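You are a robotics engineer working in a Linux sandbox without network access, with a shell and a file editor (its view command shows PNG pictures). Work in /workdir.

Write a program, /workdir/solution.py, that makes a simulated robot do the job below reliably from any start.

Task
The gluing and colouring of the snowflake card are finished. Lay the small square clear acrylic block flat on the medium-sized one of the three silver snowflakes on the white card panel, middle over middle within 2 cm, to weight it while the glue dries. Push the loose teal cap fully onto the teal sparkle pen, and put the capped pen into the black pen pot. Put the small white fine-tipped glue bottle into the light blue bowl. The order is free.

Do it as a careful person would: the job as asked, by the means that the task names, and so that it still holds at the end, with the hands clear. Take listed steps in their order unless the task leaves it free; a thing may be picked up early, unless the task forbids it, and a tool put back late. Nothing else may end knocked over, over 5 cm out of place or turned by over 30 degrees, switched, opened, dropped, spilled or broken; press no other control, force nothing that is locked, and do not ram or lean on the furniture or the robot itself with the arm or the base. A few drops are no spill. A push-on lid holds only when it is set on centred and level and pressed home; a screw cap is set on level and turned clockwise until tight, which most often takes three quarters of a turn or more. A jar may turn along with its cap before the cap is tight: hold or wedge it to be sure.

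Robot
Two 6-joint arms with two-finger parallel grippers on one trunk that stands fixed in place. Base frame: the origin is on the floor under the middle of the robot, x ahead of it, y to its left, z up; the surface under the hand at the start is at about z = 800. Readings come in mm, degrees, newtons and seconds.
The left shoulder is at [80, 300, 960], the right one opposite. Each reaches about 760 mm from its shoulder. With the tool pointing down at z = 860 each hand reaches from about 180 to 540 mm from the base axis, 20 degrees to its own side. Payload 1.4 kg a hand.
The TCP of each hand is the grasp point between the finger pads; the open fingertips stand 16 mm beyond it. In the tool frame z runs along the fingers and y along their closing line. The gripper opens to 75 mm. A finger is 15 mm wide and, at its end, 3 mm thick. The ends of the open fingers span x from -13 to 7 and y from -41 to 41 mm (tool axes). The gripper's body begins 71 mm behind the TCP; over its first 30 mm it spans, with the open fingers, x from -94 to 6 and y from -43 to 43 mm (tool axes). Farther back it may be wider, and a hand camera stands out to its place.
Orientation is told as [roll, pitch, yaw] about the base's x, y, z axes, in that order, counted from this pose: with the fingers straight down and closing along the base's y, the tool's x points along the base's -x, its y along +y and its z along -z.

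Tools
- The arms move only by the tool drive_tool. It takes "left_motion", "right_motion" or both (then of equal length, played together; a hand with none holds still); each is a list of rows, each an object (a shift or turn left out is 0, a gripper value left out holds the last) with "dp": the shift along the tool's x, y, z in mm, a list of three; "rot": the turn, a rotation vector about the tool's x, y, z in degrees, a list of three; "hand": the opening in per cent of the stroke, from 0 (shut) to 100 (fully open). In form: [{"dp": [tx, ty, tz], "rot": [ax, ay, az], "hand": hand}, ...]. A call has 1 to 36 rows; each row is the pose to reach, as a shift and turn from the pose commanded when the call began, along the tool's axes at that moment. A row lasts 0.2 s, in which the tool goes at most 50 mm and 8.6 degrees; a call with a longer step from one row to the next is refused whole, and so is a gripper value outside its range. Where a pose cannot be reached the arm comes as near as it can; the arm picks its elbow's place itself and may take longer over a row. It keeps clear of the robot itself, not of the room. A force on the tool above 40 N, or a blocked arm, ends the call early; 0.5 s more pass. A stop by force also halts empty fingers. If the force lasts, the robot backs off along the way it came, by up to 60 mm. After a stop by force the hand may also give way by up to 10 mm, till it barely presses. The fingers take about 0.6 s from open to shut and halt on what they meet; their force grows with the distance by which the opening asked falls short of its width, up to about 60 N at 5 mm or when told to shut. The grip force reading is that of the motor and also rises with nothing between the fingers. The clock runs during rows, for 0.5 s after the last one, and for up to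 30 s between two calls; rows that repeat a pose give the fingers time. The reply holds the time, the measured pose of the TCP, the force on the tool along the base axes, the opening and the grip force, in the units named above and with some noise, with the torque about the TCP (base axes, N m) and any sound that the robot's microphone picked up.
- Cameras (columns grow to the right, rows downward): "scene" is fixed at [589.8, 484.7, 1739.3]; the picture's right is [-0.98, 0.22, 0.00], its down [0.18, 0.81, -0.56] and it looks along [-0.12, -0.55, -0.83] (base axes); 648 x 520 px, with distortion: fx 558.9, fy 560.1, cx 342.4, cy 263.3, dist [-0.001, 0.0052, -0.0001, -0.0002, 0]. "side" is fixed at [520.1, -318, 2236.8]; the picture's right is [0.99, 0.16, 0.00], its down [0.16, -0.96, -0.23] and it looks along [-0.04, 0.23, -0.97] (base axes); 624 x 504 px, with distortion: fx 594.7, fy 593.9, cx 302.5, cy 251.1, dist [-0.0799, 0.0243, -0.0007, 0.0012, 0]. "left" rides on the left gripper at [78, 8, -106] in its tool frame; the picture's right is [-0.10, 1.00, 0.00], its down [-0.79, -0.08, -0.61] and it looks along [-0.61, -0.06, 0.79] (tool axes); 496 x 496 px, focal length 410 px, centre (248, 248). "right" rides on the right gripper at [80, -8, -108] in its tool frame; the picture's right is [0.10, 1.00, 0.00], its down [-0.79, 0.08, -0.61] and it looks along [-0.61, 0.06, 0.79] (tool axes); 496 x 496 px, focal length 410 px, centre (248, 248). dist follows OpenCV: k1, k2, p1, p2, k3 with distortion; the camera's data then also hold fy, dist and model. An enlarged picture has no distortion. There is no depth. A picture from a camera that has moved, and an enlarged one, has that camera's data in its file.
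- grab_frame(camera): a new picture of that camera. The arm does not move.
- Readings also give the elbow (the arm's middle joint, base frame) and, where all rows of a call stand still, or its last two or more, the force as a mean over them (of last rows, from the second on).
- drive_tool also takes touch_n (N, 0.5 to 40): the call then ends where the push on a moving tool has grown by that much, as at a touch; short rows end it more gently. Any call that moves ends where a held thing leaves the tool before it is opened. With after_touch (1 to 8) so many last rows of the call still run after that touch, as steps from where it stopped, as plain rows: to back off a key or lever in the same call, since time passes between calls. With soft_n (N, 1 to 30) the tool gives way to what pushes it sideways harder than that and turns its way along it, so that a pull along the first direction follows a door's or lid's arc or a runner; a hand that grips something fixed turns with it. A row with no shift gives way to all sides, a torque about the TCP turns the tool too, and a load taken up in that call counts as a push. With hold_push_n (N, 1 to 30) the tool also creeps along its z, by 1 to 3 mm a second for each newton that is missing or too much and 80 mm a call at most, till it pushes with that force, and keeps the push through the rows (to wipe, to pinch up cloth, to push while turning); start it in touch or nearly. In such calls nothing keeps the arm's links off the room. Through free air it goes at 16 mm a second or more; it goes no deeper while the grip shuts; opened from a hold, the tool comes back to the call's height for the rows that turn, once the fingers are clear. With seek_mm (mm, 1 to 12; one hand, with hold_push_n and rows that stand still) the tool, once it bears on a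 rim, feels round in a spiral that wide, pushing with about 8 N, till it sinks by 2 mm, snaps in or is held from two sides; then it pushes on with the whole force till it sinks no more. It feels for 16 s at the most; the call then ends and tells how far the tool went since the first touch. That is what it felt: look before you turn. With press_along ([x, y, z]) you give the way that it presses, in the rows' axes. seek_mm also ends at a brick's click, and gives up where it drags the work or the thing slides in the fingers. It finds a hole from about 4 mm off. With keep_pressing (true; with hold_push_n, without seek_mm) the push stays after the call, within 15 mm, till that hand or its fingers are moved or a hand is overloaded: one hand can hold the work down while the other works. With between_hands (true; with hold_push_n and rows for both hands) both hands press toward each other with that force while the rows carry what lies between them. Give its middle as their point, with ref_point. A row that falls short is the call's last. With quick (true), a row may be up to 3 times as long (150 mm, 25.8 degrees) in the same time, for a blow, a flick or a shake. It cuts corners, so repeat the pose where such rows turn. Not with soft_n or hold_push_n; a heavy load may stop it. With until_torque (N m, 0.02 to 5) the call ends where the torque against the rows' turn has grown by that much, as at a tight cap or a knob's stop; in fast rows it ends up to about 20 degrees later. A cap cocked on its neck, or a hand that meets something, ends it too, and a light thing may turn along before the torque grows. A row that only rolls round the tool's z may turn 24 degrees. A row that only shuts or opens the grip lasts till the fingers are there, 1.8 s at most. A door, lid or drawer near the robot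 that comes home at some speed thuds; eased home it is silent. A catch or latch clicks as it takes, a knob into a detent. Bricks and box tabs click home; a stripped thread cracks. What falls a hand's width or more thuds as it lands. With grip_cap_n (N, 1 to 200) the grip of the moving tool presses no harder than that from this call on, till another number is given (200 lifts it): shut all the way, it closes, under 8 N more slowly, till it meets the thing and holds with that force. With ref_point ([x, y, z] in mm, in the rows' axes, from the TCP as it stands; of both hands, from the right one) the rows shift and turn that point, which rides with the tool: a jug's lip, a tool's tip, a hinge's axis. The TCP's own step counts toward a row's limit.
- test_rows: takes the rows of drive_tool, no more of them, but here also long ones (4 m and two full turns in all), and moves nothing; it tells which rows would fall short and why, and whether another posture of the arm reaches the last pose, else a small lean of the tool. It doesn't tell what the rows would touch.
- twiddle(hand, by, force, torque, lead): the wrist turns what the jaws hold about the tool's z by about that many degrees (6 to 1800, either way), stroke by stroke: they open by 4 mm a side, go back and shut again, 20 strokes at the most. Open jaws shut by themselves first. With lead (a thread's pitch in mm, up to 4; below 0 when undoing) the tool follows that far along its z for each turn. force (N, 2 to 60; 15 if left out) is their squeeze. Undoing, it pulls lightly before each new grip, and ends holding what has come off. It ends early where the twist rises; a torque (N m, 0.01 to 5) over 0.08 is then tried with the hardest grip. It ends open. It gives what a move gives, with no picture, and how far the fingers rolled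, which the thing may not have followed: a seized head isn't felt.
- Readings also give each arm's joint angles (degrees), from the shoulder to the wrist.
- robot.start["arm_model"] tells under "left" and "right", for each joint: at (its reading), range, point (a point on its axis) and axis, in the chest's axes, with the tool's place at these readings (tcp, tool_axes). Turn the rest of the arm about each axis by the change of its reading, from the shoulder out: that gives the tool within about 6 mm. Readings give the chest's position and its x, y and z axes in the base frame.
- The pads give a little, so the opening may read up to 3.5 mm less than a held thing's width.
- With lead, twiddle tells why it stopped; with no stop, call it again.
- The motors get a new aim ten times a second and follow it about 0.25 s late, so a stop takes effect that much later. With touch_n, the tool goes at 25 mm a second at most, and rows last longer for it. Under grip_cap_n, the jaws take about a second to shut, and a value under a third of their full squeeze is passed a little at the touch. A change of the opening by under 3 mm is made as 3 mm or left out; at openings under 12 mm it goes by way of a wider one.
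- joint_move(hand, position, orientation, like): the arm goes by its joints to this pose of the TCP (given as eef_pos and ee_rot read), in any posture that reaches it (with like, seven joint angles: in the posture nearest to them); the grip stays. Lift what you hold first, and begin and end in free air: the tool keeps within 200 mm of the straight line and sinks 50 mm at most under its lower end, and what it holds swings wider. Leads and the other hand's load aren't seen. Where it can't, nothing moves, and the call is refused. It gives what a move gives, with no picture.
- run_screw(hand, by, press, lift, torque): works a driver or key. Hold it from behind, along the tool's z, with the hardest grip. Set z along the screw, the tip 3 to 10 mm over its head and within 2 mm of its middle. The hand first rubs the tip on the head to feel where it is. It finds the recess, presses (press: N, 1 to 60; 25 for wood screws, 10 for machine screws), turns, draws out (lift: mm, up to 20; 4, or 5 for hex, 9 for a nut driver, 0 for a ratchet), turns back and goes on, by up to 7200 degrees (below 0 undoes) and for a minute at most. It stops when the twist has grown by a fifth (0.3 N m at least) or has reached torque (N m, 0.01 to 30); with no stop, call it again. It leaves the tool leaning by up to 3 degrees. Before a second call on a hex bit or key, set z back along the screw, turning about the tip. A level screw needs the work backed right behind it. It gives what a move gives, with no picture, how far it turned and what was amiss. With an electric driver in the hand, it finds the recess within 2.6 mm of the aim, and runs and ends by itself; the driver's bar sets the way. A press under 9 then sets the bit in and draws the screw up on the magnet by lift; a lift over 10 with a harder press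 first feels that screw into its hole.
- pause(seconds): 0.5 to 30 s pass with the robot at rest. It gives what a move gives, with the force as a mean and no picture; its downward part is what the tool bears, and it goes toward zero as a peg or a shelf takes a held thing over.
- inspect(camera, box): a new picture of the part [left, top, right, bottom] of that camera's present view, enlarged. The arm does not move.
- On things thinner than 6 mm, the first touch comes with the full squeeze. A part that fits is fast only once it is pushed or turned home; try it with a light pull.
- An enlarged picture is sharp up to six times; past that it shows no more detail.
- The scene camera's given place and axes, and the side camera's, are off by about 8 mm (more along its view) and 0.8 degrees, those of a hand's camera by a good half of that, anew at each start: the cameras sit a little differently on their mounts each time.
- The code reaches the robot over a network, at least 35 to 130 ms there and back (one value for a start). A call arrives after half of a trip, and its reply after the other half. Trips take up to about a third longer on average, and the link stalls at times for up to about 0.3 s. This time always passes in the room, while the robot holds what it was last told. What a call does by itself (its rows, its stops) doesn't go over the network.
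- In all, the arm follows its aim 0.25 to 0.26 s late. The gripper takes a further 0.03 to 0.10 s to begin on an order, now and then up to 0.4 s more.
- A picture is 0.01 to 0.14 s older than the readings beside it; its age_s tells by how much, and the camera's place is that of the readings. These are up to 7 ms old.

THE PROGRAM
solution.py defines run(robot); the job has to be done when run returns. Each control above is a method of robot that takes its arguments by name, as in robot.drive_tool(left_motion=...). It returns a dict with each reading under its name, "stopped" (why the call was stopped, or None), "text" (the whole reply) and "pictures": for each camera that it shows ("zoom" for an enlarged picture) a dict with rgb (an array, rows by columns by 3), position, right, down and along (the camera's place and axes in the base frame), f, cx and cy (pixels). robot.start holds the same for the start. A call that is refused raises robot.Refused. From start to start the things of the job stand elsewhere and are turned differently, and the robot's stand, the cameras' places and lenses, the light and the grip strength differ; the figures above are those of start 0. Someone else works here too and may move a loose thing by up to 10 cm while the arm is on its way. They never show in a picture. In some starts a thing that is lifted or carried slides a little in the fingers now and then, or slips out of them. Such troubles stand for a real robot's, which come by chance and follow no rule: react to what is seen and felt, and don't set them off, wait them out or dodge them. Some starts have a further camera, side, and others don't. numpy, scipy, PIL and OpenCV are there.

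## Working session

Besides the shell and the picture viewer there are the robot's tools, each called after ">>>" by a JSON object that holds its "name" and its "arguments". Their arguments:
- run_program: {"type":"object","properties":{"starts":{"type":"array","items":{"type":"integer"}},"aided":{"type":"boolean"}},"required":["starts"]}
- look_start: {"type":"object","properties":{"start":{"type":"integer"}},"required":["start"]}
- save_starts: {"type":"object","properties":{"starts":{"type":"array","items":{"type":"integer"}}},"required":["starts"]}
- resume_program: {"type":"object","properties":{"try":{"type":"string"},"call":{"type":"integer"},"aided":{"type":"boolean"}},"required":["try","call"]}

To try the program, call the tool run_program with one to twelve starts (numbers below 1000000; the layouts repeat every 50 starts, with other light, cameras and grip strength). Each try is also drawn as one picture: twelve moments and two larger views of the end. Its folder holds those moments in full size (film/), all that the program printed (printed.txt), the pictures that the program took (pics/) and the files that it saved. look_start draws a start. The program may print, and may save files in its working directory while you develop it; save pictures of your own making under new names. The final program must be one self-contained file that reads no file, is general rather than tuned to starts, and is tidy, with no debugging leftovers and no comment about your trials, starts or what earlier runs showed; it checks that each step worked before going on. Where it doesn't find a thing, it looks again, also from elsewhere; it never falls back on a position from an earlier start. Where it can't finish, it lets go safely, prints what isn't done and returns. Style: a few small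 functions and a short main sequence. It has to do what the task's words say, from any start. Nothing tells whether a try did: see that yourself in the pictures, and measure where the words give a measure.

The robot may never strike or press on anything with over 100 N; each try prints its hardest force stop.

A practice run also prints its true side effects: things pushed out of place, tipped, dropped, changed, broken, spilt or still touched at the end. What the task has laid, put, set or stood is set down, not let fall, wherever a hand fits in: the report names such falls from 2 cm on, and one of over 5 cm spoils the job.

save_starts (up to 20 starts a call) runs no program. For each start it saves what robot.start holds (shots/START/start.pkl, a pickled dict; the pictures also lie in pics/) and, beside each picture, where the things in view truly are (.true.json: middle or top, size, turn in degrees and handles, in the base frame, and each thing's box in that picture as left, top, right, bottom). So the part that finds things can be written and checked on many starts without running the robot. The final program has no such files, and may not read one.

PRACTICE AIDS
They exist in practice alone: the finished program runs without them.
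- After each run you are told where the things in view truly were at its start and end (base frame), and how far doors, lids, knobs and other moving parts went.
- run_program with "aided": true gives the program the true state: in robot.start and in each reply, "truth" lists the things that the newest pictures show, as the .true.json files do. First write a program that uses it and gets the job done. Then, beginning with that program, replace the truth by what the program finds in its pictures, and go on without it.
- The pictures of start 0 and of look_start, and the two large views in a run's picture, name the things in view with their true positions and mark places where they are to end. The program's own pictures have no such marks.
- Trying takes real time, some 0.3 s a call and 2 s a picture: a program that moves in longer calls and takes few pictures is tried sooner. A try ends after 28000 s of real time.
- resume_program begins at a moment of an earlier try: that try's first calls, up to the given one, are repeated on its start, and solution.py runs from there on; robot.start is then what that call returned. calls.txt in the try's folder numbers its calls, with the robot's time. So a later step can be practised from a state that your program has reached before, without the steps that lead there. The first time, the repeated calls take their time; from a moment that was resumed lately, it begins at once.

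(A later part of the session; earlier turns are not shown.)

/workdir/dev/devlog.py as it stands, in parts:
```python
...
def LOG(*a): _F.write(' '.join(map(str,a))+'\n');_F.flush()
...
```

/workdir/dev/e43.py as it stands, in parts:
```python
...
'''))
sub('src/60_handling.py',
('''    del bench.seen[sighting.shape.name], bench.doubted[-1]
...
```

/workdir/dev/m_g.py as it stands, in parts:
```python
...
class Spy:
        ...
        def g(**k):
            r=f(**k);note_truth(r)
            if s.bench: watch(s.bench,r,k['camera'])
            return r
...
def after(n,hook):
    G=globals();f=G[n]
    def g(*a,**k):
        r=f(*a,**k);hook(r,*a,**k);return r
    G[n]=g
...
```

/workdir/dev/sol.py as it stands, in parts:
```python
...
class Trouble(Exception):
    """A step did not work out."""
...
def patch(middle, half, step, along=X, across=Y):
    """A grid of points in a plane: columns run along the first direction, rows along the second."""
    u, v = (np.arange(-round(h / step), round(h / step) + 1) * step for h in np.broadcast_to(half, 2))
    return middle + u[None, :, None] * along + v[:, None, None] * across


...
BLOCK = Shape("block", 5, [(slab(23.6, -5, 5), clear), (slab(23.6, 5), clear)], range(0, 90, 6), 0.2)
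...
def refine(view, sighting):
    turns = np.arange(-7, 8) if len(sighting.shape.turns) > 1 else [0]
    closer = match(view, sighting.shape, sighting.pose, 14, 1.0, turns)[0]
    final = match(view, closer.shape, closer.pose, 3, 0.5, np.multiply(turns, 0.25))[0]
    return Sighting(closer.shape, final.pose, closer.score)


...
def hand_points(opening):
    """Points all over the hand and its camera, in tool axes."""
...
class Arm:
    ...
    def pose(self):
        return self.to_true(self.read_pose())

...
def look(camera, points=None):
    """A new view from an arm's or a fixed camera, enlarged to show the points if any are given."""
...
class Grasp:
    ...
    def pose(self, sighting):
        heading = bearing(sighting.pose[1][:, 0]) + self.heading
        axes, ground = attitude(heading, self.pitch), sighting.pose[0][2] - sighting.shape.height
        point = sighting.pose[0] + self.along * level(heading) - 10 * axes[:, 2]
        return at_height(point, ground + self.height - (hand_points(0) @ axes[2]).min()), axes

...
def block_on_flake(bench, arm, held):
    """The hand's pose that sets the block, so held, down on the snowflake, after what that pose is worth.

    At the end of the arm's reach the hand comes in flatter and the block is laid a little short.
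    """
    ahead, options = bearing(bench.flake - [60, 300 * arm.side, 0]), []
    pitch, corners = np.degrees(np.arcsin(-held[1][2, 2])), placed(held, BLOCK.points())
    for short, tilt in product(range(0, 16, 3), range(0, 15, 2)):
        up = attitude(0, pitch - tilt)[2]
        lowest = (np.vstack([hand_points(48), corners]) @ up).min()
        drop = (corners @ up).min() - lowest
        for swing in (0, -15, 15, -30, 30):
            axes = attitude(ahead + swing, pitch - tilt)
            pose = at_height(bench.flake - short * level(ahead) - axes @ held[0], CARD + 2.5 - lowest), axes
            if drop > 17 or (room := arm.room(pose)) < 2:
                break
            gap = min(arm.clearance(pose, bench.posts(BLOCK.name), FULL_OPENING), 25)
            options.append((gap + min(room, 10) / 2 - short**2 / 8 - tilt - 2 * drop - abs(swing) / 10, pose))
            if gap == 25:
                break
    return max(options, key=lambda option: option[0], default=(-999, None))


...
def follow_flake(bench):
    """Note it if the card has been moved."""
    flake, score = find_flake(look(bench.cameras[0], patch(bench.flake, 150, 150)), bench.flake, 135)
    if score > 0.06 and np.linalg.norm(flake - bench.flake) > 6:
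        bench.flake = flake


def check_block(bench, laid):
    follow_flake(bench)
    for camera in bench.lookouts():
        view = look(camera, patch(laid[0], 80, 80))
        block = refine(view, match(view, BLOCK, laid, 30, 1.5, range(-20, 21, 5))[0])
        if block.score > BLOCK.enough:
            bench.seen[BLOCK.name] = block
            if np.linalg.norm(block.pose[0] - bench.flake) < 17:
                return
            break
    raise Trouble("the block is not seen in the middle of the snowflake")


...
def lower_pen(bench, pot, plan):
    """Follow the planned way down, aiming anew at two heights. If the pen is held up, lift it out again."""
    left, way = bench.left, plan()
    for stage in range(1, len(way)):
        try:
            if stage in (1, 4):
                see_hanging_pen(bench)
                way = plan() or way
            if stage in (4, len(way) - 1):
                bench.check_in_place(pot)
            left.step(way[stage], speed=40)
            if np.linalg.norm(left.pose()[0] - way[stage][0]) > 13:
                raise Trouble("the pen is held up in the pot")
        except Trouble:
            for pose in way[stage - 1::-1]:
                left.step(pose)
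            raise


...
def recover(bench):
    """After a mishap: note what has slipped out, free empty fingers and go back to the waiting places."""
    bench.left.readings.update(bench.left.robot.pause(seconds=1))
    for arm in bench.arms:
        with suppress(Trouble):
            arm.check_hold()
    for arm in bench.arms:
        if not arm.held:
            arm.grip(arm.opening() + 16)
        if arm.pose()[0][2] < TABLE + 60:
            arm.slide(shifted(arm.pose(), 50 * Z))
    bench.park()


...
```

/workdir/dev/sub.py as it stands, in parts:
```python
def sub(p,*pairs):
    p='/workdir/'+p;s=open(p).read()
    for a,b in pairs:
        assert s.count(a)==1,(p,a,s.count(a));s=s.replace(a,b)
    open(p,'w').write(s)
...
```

```bash
cd /workdir && cat src/40_calib.py src/50_bench.py; cat dev/m_g.py; cat dev/build.sh; cat dev/devlog.py
```

```text
# ---------------------------------------------------------------- calibration

ERROR_SPREAD = np.r_[0.3, 0.4, 0.5, 4, 3, 4, [0.3] * 3, [1.2] * 3, 0.3, 0.3, 0.8, 4, 4, 7, [0.3] * 3, [30] * 3]
VIEW_SPREAD = np.r_[np.full(3, 1.0), np.full(3, 0.15)]


def viewpoints(arm, target, posts):
    """Free poses, each as unlike the earlier ones as can be, whose camera looks down on the target."""
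    ahead, options = bearing(target - [60, 300 * arm.side, 0]), []
    for swing, pitch, roll, aside, distance in product(range(-60, 61, 20), (45, 55, 65, 75, 85), range(-90, 91, 30),
                                                       (-0.3, 0, 0.3), (220, 280, 340, 400)):
        axes = attitude(ahead + swing, pitch, roll)
        sight = axes @ arm.mount[1] @ unit(np.array([aside, -0.36, 1]))
        pose = target - distance * sight - axes @ arm.mount[0], axes
        if sight[2] < -0.45 and pose[0][2] > TABLE + 85:
            q, room = solve_joints(arm.side, pose)
            if room > 6:
                options.append((pose, q))
    joints = np.array([q for _, q in options]) * [2, 1, 1, 1, 1.5, 0.7]
    novelty = 1000 - np.linalg.norm(joints - joints.mean(axis=0), axis=1)
    while novelty.max() > 0:
        best = np.argmax(novelty)
        if arm.clearance(options[best][0], posts) > 40:
            yield options[best][0]
            novelty = np.minimum(novelty, np.linalg.norm(joints - joints[best], axis=1))
        novelty[best] = 0


def survey_mat(arm, flake, posts):
    """Pictures of the mat from varied postures, each with the camera's pose over the mat."""
    pictures, sightings = [], []
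    for pose in islice(viewpoints(arm, flake, posts), 14):
        arm.travel(pose, posts)
        view = look(arm)
        pictures.append(view.picture)
        over_mat = pose_over_mat(view, flake)
        if over_mat is not None:
            sightings.append((view.picture, over_mat))
            arm.grey = mat_colour(view, flake)
        if len(sightings) == 6:
            break
    arm.park(posts)
    if len(sightings) < 3:
        raise Trouble(f"the {arm.name} camera does not make out the mat")
    return sightings, fingertip_pixels(pictures)


def calibrate(arms, surveys, flake):
    """Fit each arm's errors so that its camera poses agree with the mat. Gives the mat's pose."""

    def misfit(x):
        mat, parts = (at_height(x, CARD), turn(Z * x[2])), [x[2:3] / 1.0]
        for arm, (sightings, tips), errors in zip(arms, surveys, x[3:].reshape(len(arms), -1)):
            arm.errors = errors
            own_view = View(sightings[0][0], nudge(arm.mount, errors[15:21]), arm.grey)
            parts += [errors / ERROR_SPREAD, (arm.to_true(arm.home)[0] - arm.home[0]) / 2]
            parts += [(own_view.project(FINGERTIPS) - tips).ravel()]
            parts += [difference(arm.corrected(picture), compose(mat, over_mat)) / VIEW_SPREAD
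                      for picture, over_mat in sightings]
        return np.concatenate(parts)

    x = least_squares(misfit, np.r_[flake[:2], np.zeros(1 + len(arms) * len(ERROR_SPREAD))]).x
    x = least_squares(misfit, x, loss="soft_l1", f_scale=2).x
    misfit(x)
    return at_height(x, CARD), turn(Z * x[2])


def calibrate_fixed(camera, mat):
    view = look(camera, patch(mat[0], 200, 200))
    over_mat = pose_over_mat(view, mat[0])
    if over_mat is not None:
        camera.error = difference(camera_pose(view.picture), compose(mat, over_mat))
    camera.grey = mat_colour(view, mat[0])


# ---------------------------------------------------------------- finding things

class Bench:
    """The robot at its table, and where it has last seen each thing."""

    def __init__(self, robot):
        readings = dict(robot.start)
        self.left, self.right = self.arms = [Arm(robot, name, readings) for name in SIDES]
        self.left.partner, self.right.partner = self.right, self.left
        self.cameras = [FixedCamera(robot, name) for name in ("scene", "side") if name in robot.start["pictures"]]
        self.seen, self.tiles, self.first_tiles = {}, {}, {}
        self.doubted = []  # sightings on which a grasp has failed
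        self.regrips = 0  # how often the block was laid down to be taken anew
        self.flake = self.mat = None
        self.bare_pot = None  # the teal seen over the pot before the pen went in
        self.veers = cycle((0, 50, -50))  # each try at the pot goes to another side of its middle
        self.pen = PEN  # CAPPED_PEN once the cap has snapped on

    def posts(self, *without):
        return np.vstack([np.zeros((0, 4)), *(s.posts() for name, s in self.seen.items() if name not in without)])

    def park(self, showing=None):
        sights = [self.cameras[0].sight(showing)] if showing else []
        for arm in self.arms:
            arm.park(self.posts(), *sights)

    def lookouts(self):
        """Cameras with the table in view: first those in the room, then that of each free hand, held high."""
        yield from self.cameras
        for arm in self.arms:
            for (reach, pitch), swing in product(((330, 82), (440, 62)), (20, -15, -45)):
                pose = [60, 300 * arm.side, 1045] + reach * level(swing * arm.side), attitude(swing * arm.side, pitch)
                if not arm.held and arm.room(pose) > 3 and arm.clearance(pose, self.posts()) > 20:
                    arm.partner.park(self.posts())
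                    arm.travel(pose, self.posts())
                    yield arm

    def grounded(self, guess):
        """The guess, raised if the mat lies under it."""
        lift = (CARD - TABLE) * (abs(guess.pose[0] - self.mat)[:2] < MAT_HALF).all()
        return replace(guess, pose=shifted(guess.pose, lift * Z))

    def hidden(self, camera, view, guess):
        """Whether another thing is known to be at that place or in front of it, or an arm is in the way."""
        sight = np.vstack([at_height(guess.pose[0], TABLE), np.linspace(guess.pose[0], view.pose[0], 100)])
        sight = np.c_[sight, np.zeros(len(sight))]
        return (gap_to(sight, np.vstack([TRUNK, self.posts(guess.shape.name)])) < 2
                or any(gap_between(sight, arm.balls(arm.pose())) < 12 for arm in self.arms if arm is not camera))

    def guesses(self, camera, shapes):
        """The likeliest places for a thing on the part of the table that the arms reach, tile by tile.

        Any straight edge is like a standing block, so that is only looked for where the table has changed.
        """
        rough, whole = [], isinstance(camera, Arm) and look(camera)
        for tile in product(self.mat[0] + [-305, -85], self.mat[1] + [-390, -130, 130, 390]):
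            key = camera, tile, self.left.readings["time"]
            corners = patch(at_height(tile, TABLE), 190, 190)
            view = self.tiles[key] = whole or self.tiles.get(key) or look(camera, corners)
            first = whole or camera.view(self.first_tiles.setdefault((camera, tile), view.picture))
            for shape in shapes:
                shown = Change(view.picture, view.pose, view.grey, first) if shape is STANDING_BLOCK else view
                fits = match(shown, shape, on_table(shape, tile), (115, 130), 2.0, shape.turns, count=2)
                rough += [(self.grounded(guess), shown) for guess in fits]
        rough = [(guess, view) for guess, view in rough if not self.hidden(camera, view, guess)]
        rough.sort(key=lambda pair: -pair[0].score)
        return sorted((refine(view, guess) for guess, view in rough[:5]), key=lambda guess: -guess.score)

    def doubts(self, sighting):
        return sum(old.shape is sighting.shape and np.linalg.norm(old.pose[0] - sighting.pose[0]) < 15
                   for old in self.doubted)

    def belief(self, sighting):
        """Its score, less far out and for each grasp that failed there. A standing cap also looks like a lying one."""
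        nearness = 1 - np.linalg.norm(sighting.pose[0] - self.mat + 250 * X) / 2000
        favour = 1.25 if sighting.shape is STANDING_CAP else 1
        return sighting.score * nearness * favour * 0.65 ** self.doubts(sighting)

    def search(self, shapes):
        """The likeliest place that an enlarged picture bears out, from the first camera that shows any."""
        for camera in self.lookouts():
            guesses = self.guesses(camera, shapes)
            checked = [inspect(camera, guess) for guess in guesses[:3]
                       if guess.score > max(0.5 * guess.shape.enough, 0.6 * guesses[0].score)]
            if any(checked):
                return max(filter(None, checked), key=self.belief)
        raise Trouble(f"the {shapes[0].name} is not to be seen")

    def find(self, shape):
        """Look for a thing, first where it was, and note its place."""
        self.park(self.seen.get(shape.name))
        last = self.seen.pop(shape.name, None)
        found = last and last not in self.doubted and inspect(self.cameras[0], last)
        if not found or found.score < 0.7 * last.score:
            found = self.search(POSTURES.get(shape.name, (shape,)))
        self.seen[shape.name] = found
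        return found

    def check_in_place(self, thing):
        """It is Trouble if the cameras that have a free view of a thing no longer see it there."""
        free = [camera for camera in self.cameras
                if all(gap_between(camera.sight(thing), arm.balls(arm.pose())) > -10 for arm in self.arms)]
        if free and not any(now and np.linalg.norm(now.pose[0] - thing.pose[0]) < 12
                            for now in (inspect(camera, thing) for camera in free)):
            raise Trouble(f"the {thing.shape.name} is no longer where it was seen")


def inspect(camera, guess):
    """The thing as an enlarged picture of the guessed place shows it, or None."""
    view = look(camera, placed(guess.pose, guess.shape.points()) + 25 * slab(1, 0)[:, None])
    found = refine(view, match(view, guess.shape, guess.pose, 16, 2.0, guess.shape.turns)[0])
    return found if found.score > found.shape.enough else None


def get_ready(bench):
    """Clear the view, find the card, calibrate arms and cameras on the mat and see where the things are."""
    for arm in bench.arms:
        arm.step(shifted(arm.pose(), Z * (TABLE + 190 - arm.pose()[0][2])), speed=120)
    bench.park()
    for camera in bench.lookouts():
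        flake, score = find_flake(look(camera), [620, 0], (330, 400))
        if score > 0.055:
            bench.flake, bench.mat = flake, flake + MAT_MIDDLE
            break
    else:
        raise Trouble("the snowflake card is not to be seen")
    for camera in bench.cameras:
        calibrate_fixed(camera, (flake, np.eye(3)))
    roughly = bench.find(POT).posts() + [0, 0, 20, 0]
    mat = calibrate(bench.arms, [survey_mat(arm, flake, roughly) for arm in bench.arms], flake)
    bench.flake, bench.mat = mat[0], mat[0] + MAT_MIDDLE
    for camera in bench.cameras:
        calibrate_fixed(camera, mat)
    for shape in (POT, BOWL, PEN, BOTTLE, BLOCK, CAP):
        with suppress(Trouble):
            bench.find(shape)


NAMES={'pen':'teal sparkle pen','capped pen':'teal sparkle pen','cap':'teal pen cap','pen pot':'pen pot','glue bottle':'fine-tip glue bottle','block':'small acrylic block','bowl':'blue sorting bowl'}
WATCH={};CARRIED=set();OFF={}
_PM=[];_MS=[];KEEP=[];LAST=[];BENCH=[]
def keep(tag,views,*more):
    def slim(v):
        p=dict(v.picture);p['rgb']=cv2.imencode('.png',p['rgb'])[1];return (p,v.pose,v.grey)
    with open('keep.pkl','ab') as f: pickle.dump((tag,[slim(v) for v in (views if isinstance(views,(list,tuple)) else [views])],dict(TRUTH),*more),f)
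def watch(bench,r,tag):
    held={NAMES[a.held.shape.name]:a for a in bench.arms if a.held}
    if any(a.held and a.held.shape is CAPPED_PEN for a in bench.arms): held['teal pen cap']=None
    for t in r.get('truth') or []:
        n=t['name'];c=np.array(t['centre'],float)
        if n in held:
            a=held[n];WATCH.pop(n,None)
            if a:
                d=a.pose()[1].T@(c-a.holding()[0])
                if np.linalg.norm(d-OFF.get((n,a.name),0))>8: LOG(f"   ~held {n} {a.name} off in tool by",d,tag,bench.left.readings['time']);OFF[n,a.name]=d
        elif n not in ('pen','pencil','glue nozzle') and bench.left.readings['time']>=0:
            if n in WATCH and np.linalg.norm(WATCH[n][0]-c)>3.5 and n not in CARRIED: LOG(f"   ~MOVED {n}",WATCH[n][0],'->',c,f"yaw {t['yaw']} tilt {t['tilt']} between {WATCH[n][1]:.0f}s and {bench.left.readings['time']:.0f}s")
            CARRIED.discard(n);WATCH[n]=c,bench.left.readings['time']
class Spy:
    def __init__(s,r): s._r=r;s.bench=None
    def __getattr__(s,n):
        f=getattr(s._r,n)
        if n not in ('grab_frame','inspect'): return f
        def g(**k):
            r=f(**k);note_truth(r)
            if s.bench: watch(s.bench,r,k['camera'])
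            return r
        return g
def after(n,hook):
    G=globals();f=G[n]
    def g(*a,**k):
        r=f(*a,**k);hook(r,*a,**k);return r
    G[n]=g
def spy_on(robot,bench=None):
    G=globals();spy=Spy(robot);note_truth(robot.start)
    if bench:
        for x in bench.arms+bench.cameras: x.robot=spy
    bench=spy.bench=bench or Bench(spy);trace(bench);watch(bench,robot.start,'start');BENCH.append(bench)
    now=lambda: f"{bench.left.readings['time']:.0f}s"
    G['print']=lambda *a: LOG(now(),'PRINT',*a)
    for n in ('get_ready','put_glue_in_bowl','pass_pen','cap_pen','put_pen_in_pot','lay_block_on_flake','set_down'):
        after(n,lambda r,*a,n=n: LOG('==',n,now(),*[solve_joints(x.side,x.read_pose())[0].round() for x in bench.arms]))
    def ready(r,b):
        report(bench,robot);LOG('  fixed',*[(c.name,c.error) for c in bench.cameras])
        pickle.dump(dict(errors=[a.errors for a in bench.arms],grey=[a.grey for a in bench.arms],cams=[(c.error,c.grey) for c in bench.cameras],flake=bench.flake,seen={k:(s.shape is STANDING_CAP,s.pose) for k,s in bench.seen.items()}),open('state.pkl','wb'))
    after('get_ready',ready)
    cf=G['confirm']
    def confirm(b,arm,before):
        try: r=cf(b,arm,before)
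        except Trouble:
            keep('confirm!',LAST[-1],before.shape.name,before.pose)
            raise
        keep('confirm',LAST[-1],before.shape.name,before.pose)
        LOG('  confirm',r.shape.name,round(r.score,2),r.pose[0]-before.pose[0]);return r
    G['confirm']=confirm
    lg=G['let_go']
    def let_go(arm,*a,**k):
        CARRIED.add(NAMES[arm.held.shape.name])
        if arm.held.shape is CAPPED_PEN: CARRIED.add('teal pen cap')
        lg(arm,*a,**k)
    G['let_go']=let_go
    def looked(v,*a): LAST[:]=LAST[-2:]+[v]
    after('look',looked)
    def tri(r,views,pose,*shapes):
        d=difference(pose,r[0]);d[3]=0;shape=shapes[-1]
        if shape.name=='cap': _MS.append('/'.join('%.2f'%x for x in r[1])+':%.0f'%np.linalg.norm(d[:3]))
        if shape is MOUTH: LOG('  mouth',np.round(r[1],2).tolist(),d[:3])
        if len(views)==1 and shape is MOUTH: keep('mouth',views,pose,bench.left.pose())
        if max(r[1])<0.25 or shape is CAPPED_PEN: keep('tri',views,shape.name,pose)
        if max(r[1])<0.25 or abs(d).max()>6 or shape is CAPPED_PEN: LOG(f'   hold {shape.name}',np.round(r[1],2).tolist(),d)
    after('triangulate',tri)
    sh=Arm.shift
    def shift(s,v,**k):
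        if bench.left.held and bench.right.held:
            o,ax=cap_offset(bench),s.holding()[1][:,0];_CAP.append(f'{o@ax:.0f}/{np.linalg.norm(o-(o@ax)*ax):.1f}')
        sh(s,v,**k)
    Arm.shift=shift
    def pressed(r,b,forces):
        if _CAP: LOG('  creep',len(_CAP),*_CAP[-60:],'ang',np.degrees(b.right.holding()[1].T@b.left.holding()[1][:,0])[1:]);_CAP.clear()
        if _MS: LOG('  capfit',*_MS[-40:]);_MS.clear()
        if r: LOG('  push',forces[-1],[k for k in b.left.readings if not k.startswith(('left','right'))])
    after('press_together',pressed)
    def gl(r,b,c):
        sc=match(LAST[-1],BOTTLE,(at_height(b.pose[0], TABLE + 25), np.eye(3)),20,1.5,BOTTLE.turns)[0].score;LOG('CHECK glue',c.name,r,round(sc,2),'bowl',round(b.score,2))
    after('glue_is_in',gl)
    after('put_glue_in_bowl',lambda r,b: [glue_is_in(b.find(BOWL),c) for c in b.cameras])
    after('get_ready',lambda r,b: [glue_is_in(b.seen['bowl'],c) for c in b.cameras])
    after('teal_over',lambda r,p,c: LOG('  teal',c.name,round(r)))
    after('check_block',lambda r,b,laid: LOG('CHECK block',round(b.seen['block'].score,2),'seen',b.seen['block'].pose[0]-b.flake,'true',np.subtract(TRUTH['small acrylic block']['centre'],TRUTH['medium silver snowflake']['centre']) if TRUTH else ''))
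    after('find_flake',lambda r,v,near,half: half==135 and LOG('  flake',r[0]-near,round(r[1],3)))
    st=Arm.step;steps=[0];lp=G['lower_pen']
    def lower(*a):
        steps[0]=0
        try: lp(*a)
        finally: LOG('  potmiss',*_PM);_PM.clear()
    G['lower_pen']=lower
    def step(s,goal,speed=60):
        st(s,goal,speed)
        if s.held and s.held.shape is CAPPED_PEN and speed==40 and TRUTH and 'pen pot' in bench.seen and np.linalg.norm((s.holding()[0]-bench.seen['pen pot'].pose[0])[:2])<70:
            steps[0]+=1;_PM.append('%.0f'%np.linalg.norm(s.pose()[0]-goal[0]))
            if steps[0] in (4,12): POTLOG(bench,steps[0]+1)
    Arm.step=step
    return bench
_run,_Bench=run,Bench
def run(robot):
    try:
        bench=spy_on(robot);globals()['Bench']=lambda r: bench
        if 'tweak' in globals(): tweak(bench)
        _run(robot)
    except Exception: LOG('CRASH',traceback.format_exc()[-900:])
_hs=has_slid
def has_slid(arm):
    r=_hs(arm);now=LAST[-1];pixels = now.project(placed(arm.holding(), arm.held.shape.points())).astype(int).clip(3, 492)
    (left, top), (right, bottom) = pixels.min(axis=0), pixels.max(axis=0)
    fw,fn=(edge_field(np.log(view.picture["rgb"] + 8.0, dtype=np.float32)) for view in (arm.as_gripped,now));fw=fw[top:bottom, left:right]
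    sc=cv2.matchTemplate(fn[top - 3:bottom + 3, left - 3:right + 3], fw, cv2.TM_CCORR).max()/(fw**2).sum()
    b=TRUTH.get('small acrylic block');keep('blockhold',[now,arm.as_gripped],arm.holding(),arm.pose(),arm.held.pose)
    LOG('CHECK slid',r,round(float(sc),2),b and (arm.pose()[1].T@(np.array(b['centre'])-arm.holding()[0]),b['tilt']));return r
#!/bin/bash
# build.sh [extra]: concatenates the parts (plus a dev main) into solution.py
cd /workdir; cat src/[0-9]*.py > dev/sol.py; cp dev/sol.py solution.py
[ -n "$1" ] && cat dev/devlog.py dev/$1 >> solution.py
python3 -m py_compile solution.py
python3 dev/lint.py solution.py

import pickle, time, traceback
np.set_printoptions(precision=1,suppress=True,linewidth=200)
_F=open('log.txt','w')
def LOG(*a): _F.write(' '.join(map(str,a))+'\n');_F.flush()
TRUTH={}
def note_truth(r):
    for t in r.get('truth') or []:
        if t['name'] not in ('pen','pencil'): TRUTH[t['name']]=t
def dumpview(v): return (v.picture,v.pose,v.grey)
def trace(bench):
    G=globals()
    def brief(v):
        if isinstance(v,Sighting): return f'{v.shape.name}@{v.pose[0]}/{bearing(v.pose[1][:,0]):.0f}:{v.score:.2f}'
        if isinstance(v,tuple) and len(v)==2 and isinstance(v[1],Grasp): v=v[1]
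        if isinstance(v,Grasp): return f'{v.arm.name} h{v.heading} p{v.pitch} a{v.along}'
        if isinstance(v,(Arm,FixedCamera)): return v.name
        return ''
    def wrap(n):
        f=G[n]
        def g(*a,**k):
            t=time.process_time();r=f(*a,**k)
            if n!='best_grasp' or a[1].score>0: LOG(f"{bench.left.readings['time']:.0f}s",n,*[b for b in map(brief,a) if b],'->',brief(r),f'cpu{time.process_time()-t:.1f}')
            return r
        G[n]=g
    for n in ('inspect','best_grasp','lift'): wrap(n)
    gr=Arm.grip
    def grip(s,o,f=200):
        gr(s,o,f)
        if o==0: LOG('  grip',s.name,s.opening(),s.readings[s.name+'_gripper_force'],s.pose()[0],s.readings[s.name+'_force'])
    Arm.grip=grip
    cl=Arm.call
    def call(s,rows,**o):
        cl(s,rows,**o);t=s.readings['text']
        extra=[l for l in t.split('\n') if not l.startswith(('time','left_','right_','chest','truth')) and 'joints allow' not in l and 'stops so far' not in l]
        if any(extra): LOG('  TEXT',s.name,' '.join(extra)[:300])
    Arm.call=call

SNAPS={}
def axis_of(t):
    y,k=np.radians(t['yaw']),np.radians(t['tilt']);return np.array([np.sin(k)*np.cos(y),np.sin(k)*np.sin(y),np.cos(k)])
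def SNAP(bench,tag,pts=None):
    rb=bench.left.robot;d={'views':{},'arms':{}};TRUTH.clear()
    held=[a.holding() for a in bench.arms if a.held]
    if pts is None: pts=np.vstack([placed(a.holding(),a.held.shape.points()) for a in bench.arms if a.held])
    for a in bench.arms:
        r=rb.grab_frame(camera=a.name);note_truth(r);d['views'][a.name]=dumpview(a.view(r['pictures'][a.name]))
        d['arms'][a.name]=(a.pose(),a.held and (a.held.shape.name,a.held.pose),a.opening(),a.readings[a.name+'_force'])
    d['views']['scene']=dumpview(look(bench.cameras[0],np.vstack([pts+15,pts-15])));note_truth(rb.grab_frame(camera='scene'))
    d['truth']={k:v for k,v in TRUTH.items() if 'teal' in k};SNAPS[tag]=d;pickle.dump(SNAPS,open('snaps.pkl','wb'))
    for a in bench.arms:
        if a.held:
            t=TRUTH.get('teal pen cap' if a.held.shape.name=='cap' else 'teal sparkle pen');H=a.holding()
            LOG(tag,a.name,a.held.shape.name,'open',a.opening(),'F',a.readings[a.name+'_force'],'est',H[0],round(bearing(H[1][:,0]),1),'true',t and (t['centre'],t['yaw'],t['tilt']),
                'in tool',t and placed(inverse(a.pose()),np.array(t['centre'],float)),'vs',a.held.pose[0])
def report(bench,robot):
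    note_truth(robot.grab_frame(camera='scene'))
    M={'pen':'teal sparkle pen','cap':'teal pen cap','pen pot':'pen pot','glue bottle':'fine-tip glue bottle','block':'small acrylic block','bowl':'blue sorting bowl'}
    for n,s in bench.seen.items():
        if M.get(n) in TRUTH: LOG(' ',n,round(s.score,2),(s.pose[0]-TRUTH[M[n]]['centre'])[:2],round(bearing(s.pose[1][:,0])))
class Proxy:
    def __init__(s,robot,start): s._r=robot;s.start=start
    def __getattr__(s,n): return getattr(s._r,n)
def resume(robot,rundir):
    n=int(rundir.split("start")[-1]);st=pickle.load(open(f"/workdir/runs/{rundir}/state.pkl","rb"))
    bench=Bench(Proxy(robot,pickle.load(open(f'/workdir/shots/{n}/start.pkl','rb'))));bench.left.readings.update(robot.pause(seconds=0.5))
    for a,e,g in zip(bench.arms,st['errors'],st['grey']): a.errors,a.grey=e,g
    for c,(e,g) in zip(bench.cameras,st['cams']): c.error,c.grey=e,g
    bench.flake=st['flake'];bench.mat=bench.flake+MAT_MIDDLE;return bench,st
def true_gap(bench):
    TRUTH.clear();note_truth(bench.left.robot.grab_frame(camera='scene'));p,c=TRUTH.get('teal sparkle pen'),TRUTH.get('teal pen cap')
    return p and c and (round(float(np.linalg.norm(np.subtract(p['centre'],c['centre'])))-56.5,1),p['centre'],p['yaw'],p['tilt'],c['yaw'],c['tilt'])

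_CAP=[]
def CAPLOG(bench,gap,aside):
    l,r=bench.arms;_CAP.append(f'{gap:.0f}/{np.linalg.norm(aside):.1f}')
    if gap<4 or len(_CAP)>=45: LOG('  creep',*_CAP,'ang',np.degrees(r.holding()[1].T@l.holding()[1][:,0])[1:]);_CAP.clear()
def HOLDLOG(arm,shape,pose,scores):
    d=difference(arm.holding(),pose);d[3]=0
    if max(scores)<0.25 or abs(d).max()>4: LOG(f'   hold {arm.name} {shape.name}',np.round(scores,2).tolist(),d)
def POTLOG(bench,h):
    TRUTH.clear();note_truth(bench.left.robot.grab_frame(camera='scene'));p,c,pot=TRUTH.get('teal sparkle pen'),TRUTH.get('teal pen cap'),TRUTH.get('pen pot')
    H=bench.left.holding();e=placed(H,X*-70)-at_height(bench.seen['pen pot'].pose[0],803)
    if p and c and pot: a,b=np.array(p['centre']),np.array(c['centre']);LOG('  pot',h,'est butt',e,'true butt',a+(a-b)*70/56.5-at_height(pot['centre'],803),'mid',a-at_height(pot['centre'],803))
```

```bash
cd /workdir && ls runs | tail -20; cat runs/051_*start129/log.txt | tail -60; cat dev/digest.py; cat dev/sub.py; cat dev/mk.sh
```

```text
050_start83
050_start84
050_start89
051_start105
051_start116
051_start127
051_start129
051_start133
051_start134
051_start137
051_start34
051_start77
051_start79
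051_start84
051_start87
052_start129
053_start129
054_start129
055_start129
056_start129
204s inspect scene pen@[495.3  99.  805.5]/90:0.64 -> pen@[495.3  99.  805.5]/90:0.63 cpu0.6
204s best_grasp pen@[495.3  99.  805.5]/90:0.63 -> left h180 p90 a-20 cpu0.1
  confirm pen 0.48 [0.5 2.5 0. ]
  grip left 10.7 27.7 [494.  121.8 815.7] [-11.0, 5.7, 1.5]
226s lift pen@[495.3  99.  805.5]/90:0.63 left h180 p90 a-20 -> left cpu0.6
  grip right 10.4 55.4 [476.6   5.3 979.5] [1.0, 0.7, -1.0]
== pass_pen 268s [-16. -31. 108.  63.  78. -11.] [ 17.   1.  75.  60. 102.   7.]
268s inspect scene cap@[560.3 130.5 820. ]/0:0.62 -> cap@[560.3 130.5 820. ]/0:0.62 cpu0.0
268s best_grasp cap@[560.3 130.5 820. ]/0:0.62 -> left h-20 p61 a0 cpu0.2
  confirm cap 0.67 [-1.5  0.5  0. ]
  grip left 11.8 32.3 [554.6 132.9 838.8] [1.2, -1.5, 0.5]
286s lift cap@[560.3 130.5 820. ]/0:0.62 left h-20 p61 a0 -> left cpu0.3
  creep 17 67/1.2 66/2.9 63/1.3 60/0.4 55/0.5 51/3.2 48/1.0 44/0.3 40/0.6 36/0.1 31/1.0 27/0.5 23/0.7 18/0.6 14/1.3 8/0.8 4/1.5 ang [0.2 0.6]
  capfit 0.63/0.65:2 0.65/0.64:0 0.62/0.63:0 0.65/0.65:0 0.64:0 0.63:0 0.62:0 0.63:0 0.61:0 0.64:0 0.63:0 0.61:0 0.67:0
  push 15.0 ['stopped', 'text', 'time', 'chest position', 'chest axes', 'truth', 'pictures', 'arm_model', 'heard']
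== cap_pen 342s [ 7. 45. 59. 69. 23. 66.] [-16. -34. 109.  61.  79. -17.]
348s inspect scene pen pot@[446.  285.5 898. ]/0:0.59 -> pen pot@[446.  285.5 898. ]/0:0.60 cpu0.1
  teal scene 0
  teal side 334
   hold pen [0.45, 0.45] [ 0.8  0.3 -2.2  0.  -0.6 -0.5]
   hold pen [0.47, 0.43] [-1.6 -0.4  1.   0.   0.   0. ]
  pot 5 est butt [-11.2   6.1 130.1] true butt [-10.2   4.8 131.6] mid [ -9.   6. 201.]
  pot 13 est butt [-3.7  2.1 10.7] true butt [-3.   1.  12.6] mid [-3.  1. 82.]
  potmiss 5 1 2 6 2 0 0 0 2 1 3 3
377s inspect scene pen pot@[446.  285.5 898. ]/0:0.60 -> pen pot@[446.  285.5 898. ]/0:0.51 cpu0.1
  teal scene 492
== put_pen_in_pot 377s [-16. -30. 108.  61.  78. -10.] [-16. -34. 109.  61.  79. -17.]
  flake [0. 0. 0.] 0.149
377s inspect scene block@[566.8  -5.  805. ]/-3:0.49 -> block@[566.8  -5.  805. ]/-4:0.49 cpu0.1
377s best_grasp block@[566.8  -5.  805. ]/-4:0.49 -> left h0 p42 a-20 cpu0.3
  confirm block 0.51 [ 1.  -0.6  0. ]
  grip left 47.0 26.7 [540.3  -4.7 816.2] [-0.9, 0.4, 1.0]
401s lift block@[566.8  -5.  805. ]/-4:0.49 left h0 p42 a-20 -> left cpu0.4
  flake [0. 0. 0.] 0.151
CHECK slid False 0.67 (array([-0.6, -3.5, -1.7]), 6)
   ~MOVED medium silver snowflake [727.   3. 804.] -> [719.   7. 806.] yaw -89.0 tilt 5 between 406s and 428s
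  flake [-7. -1.  0.] 0.057
428s PRINT Setback: the block is not seen in the middle of the snowflake.
  flake [-9.  1.  0.] 0.061
431s inspect scene block@[697.8  13.  809. ]/-21:0.54 -> block@[694.7  14.8 809. ]/-20:0.56 cpu0.1
431s best_grasp block@[694.7  14.8 809. ]/-20:0.56 -> left h0 p42 a-20 cpu0.4
   ~MOVED small acrylic block [694.  15. 810.] -> [685.  20. 810.] yaw -20.0 tilt 2 between 431s and 443s
   ~MOVED medium silver snowflake [717.   8. 806.] -> [711.  11. 806.] yaw -89.0 tilt 4 between 431s and 443s
   ~MOVED small silver snowflake [769.  33. 804.] -> [750.  43. 805.] yaw -67.0 tilt 0 between 406s and 443s
   ~MOVED white card panel [768.  -5. 804.] -> [750.   5. 804.] yaw -129.0 tilt 0 between 406s and 443s
   ~MOVED large silver snowflake [784. -34. 804.] -> [767. -23. 804.] yaw -33.0 tilt 0 between 406s and 443s
  confirm block 0.44 [-7.5  7.1  0. ]
  grip left 47.0 27.0 [661.3  31.6 818. ] [-2.4, 0.9, 1.1]
   ~held small acrylic block left off in tool by [ 4.7 -2.4 -6.7] left 451.6
   ~MOVED medium silver snowflake [711.  11. 806.] -> [706.  13. 805.] yaw -90.0 tilt 4 between 443s and 452s
   ~MOVED small silver snowflake [750.  43. 805.] -> [745.  46. 805.] yaw -67.0 tilt 0 between 443s and 452s
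   ~MOVED white card panel [750.   5. 804.] -> [744.   9. 804.] yaw -129.0 tilt 0 between 443s and 452s
   ~MOVED large silver snowflake [767. -23. 804.] -> [760. -20. 804.] yaw -33.0 tilt 0 between 443s and 452s
454s lift block@[694.7  14.8 809. ]/-20:0.56 left h0 p42 a-20 -> left cpu0.4
  flake [-13.  10.   0.] 0.091
CHECK slid False 0.63 (array([ 5.9, -3.7, -6.2]), 4)
  flake [ 67. -34.   0.] 0.047
CHECK block 0.51 seen [-6.3  1.7  5. ] true [-6.  1.  5.]
== lay_block_on_flake 478s [-17. -31. 108.  62.  77. -11.] [-16. -34. 109.  61.  79. -18.]
478s PRINT Done.
import sys,glob,re
pat=sys.argv[2] if len(sys.argv)>2 else 'MOVED|PRINT|FAILED|TEXT|~held|not confirmed|CHECK block|   hold|push |pot 0'
for f in sorted(glob.glob(f'/workdir/runs/{sys.argv[1]}/log.txt'),key=lambda f:(f.split('/')[-2][:3],int(f.split('start')[-1].split('/')[0]))):
    print('#',f.split('/')[-2])
    for l in open(f):
        if re.search(pat,l) and not re.search(r'TEXT \w+ stops so far: \d+$',l.strip()): print('  ',re.sub(r' +',' ',l.strip())[:230])
def sub(p,*pairs):
    p='/workdir/'+p;s=open(p).read()
    for a,b in pairs:
        assert s.count(a)==1,(p,a,s.count(a));s=s.replace(a,b)
    open(p,'w').write(s)
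def between(p,a,b,new):
    p='/workdir/'+p;s=open(p).read();i=s.index(a);j=s.index(b,i+1) if b else len(s);open(p,'w').write(s[:i]+new+s[j:])
#!/bin/bash
# mk.sh 'PLAN={...}' : spy build with induced drops
cd /workdir/dev; (cat m_g.py m_t.py; echo "$1") > m_tmp.py; ./build.sh m_tmp.py
```

```bash
cd /workdir && cat > /tmp/e.py <<'EOF'
import sys; sys.path.insert(0,'/workdir/dev')
from sub import *
sub('src/60_handling.py',
('''    At the end of the arm's reach the hand comes in flatter and the block is laid a little short.
''','''    At the end of the arm's reach the hand comes in flatter and the block is laid a little short.
    Its lowest edge stays just clear of the snowflake, which it would otherwise lever up.
'''),
("lowest = (np.vstack([hand_points(48), corners]) @ up).min()","lowest = min((hand_points(48) @ up).min(), (corners @ up).min() - 3)"),
('''def check_block(bench, laid):
    follow_flake(bench)
''','''def check_block(bench, laid):
    """See that the block lies on the middle of the snowflake, and lies still."""
    follow_flake(bench)
'''),
('''            bench.seen[BLOCK.name] = block
            if np.linalg.norm(block.pose[0] - bench.flake) < 17:
                return
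            break
    raise Trouble("the block is not seen in the middle of the snowflake")
''','''            bench.pause(8)
            later = bench.seen[BLOCK.name] = refine(look(camera, patch(laid[0], 80, 80)), block)
            if np.linalg.norm(later.pose[0] - bench.flake) < 17 and np.linalg.norm(later.pose[0] - block.pose[0]) < 4:
                return
            break
    raise Trouble("the block is not seen at rest in the middle of the snowflake")
'''))
sub('src/50_bench.py',
('''    def posts(self, *without):
''','''    def pause(self, seconds):
        self.left.readings.update(self.left.robot.pause(seconds=seconds))

    def posts(self, *without):
'''))
sub('src/80_main.py',("    bench.left.readings.update(bench.left.robot.pause(seconds=1))\n","    bench.pause(1)\n"))
sub('src/70_pen.py',("if np.linalg.norm(left.pose()[0] - way[stage][0]) > 13:","if left.pose()[0][2] > way[stage][0][2] + 13:"))
sub('dev/m_g.py',("_PM.append('%.0f'%np.linalg.norm(s.pose()[0]-goal[0]))","_PM.append('%.0f/%.0f'%(np.linalg.norm((s.pose()[0]-goal[0])[:2]),(s.pose()[0]-goal[0])[2]))"),
("    after('find_flake',","    after('refine',lambda r,v,g: g.shape is BLOCK and bench.flake is not None and np.linalg.norm(g.pose[0]-bench.flake)<25 and LOG('  blockfit',r.pose[0]-bench.flake,round(r.score,2)))\n    after('find_flake',"))
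EOF
python3 /tmp/e.py && dev/build.sh m_g.py; awk 'length>120' dev/sol.py
```

```text
UNDEFINED tweak in run
```

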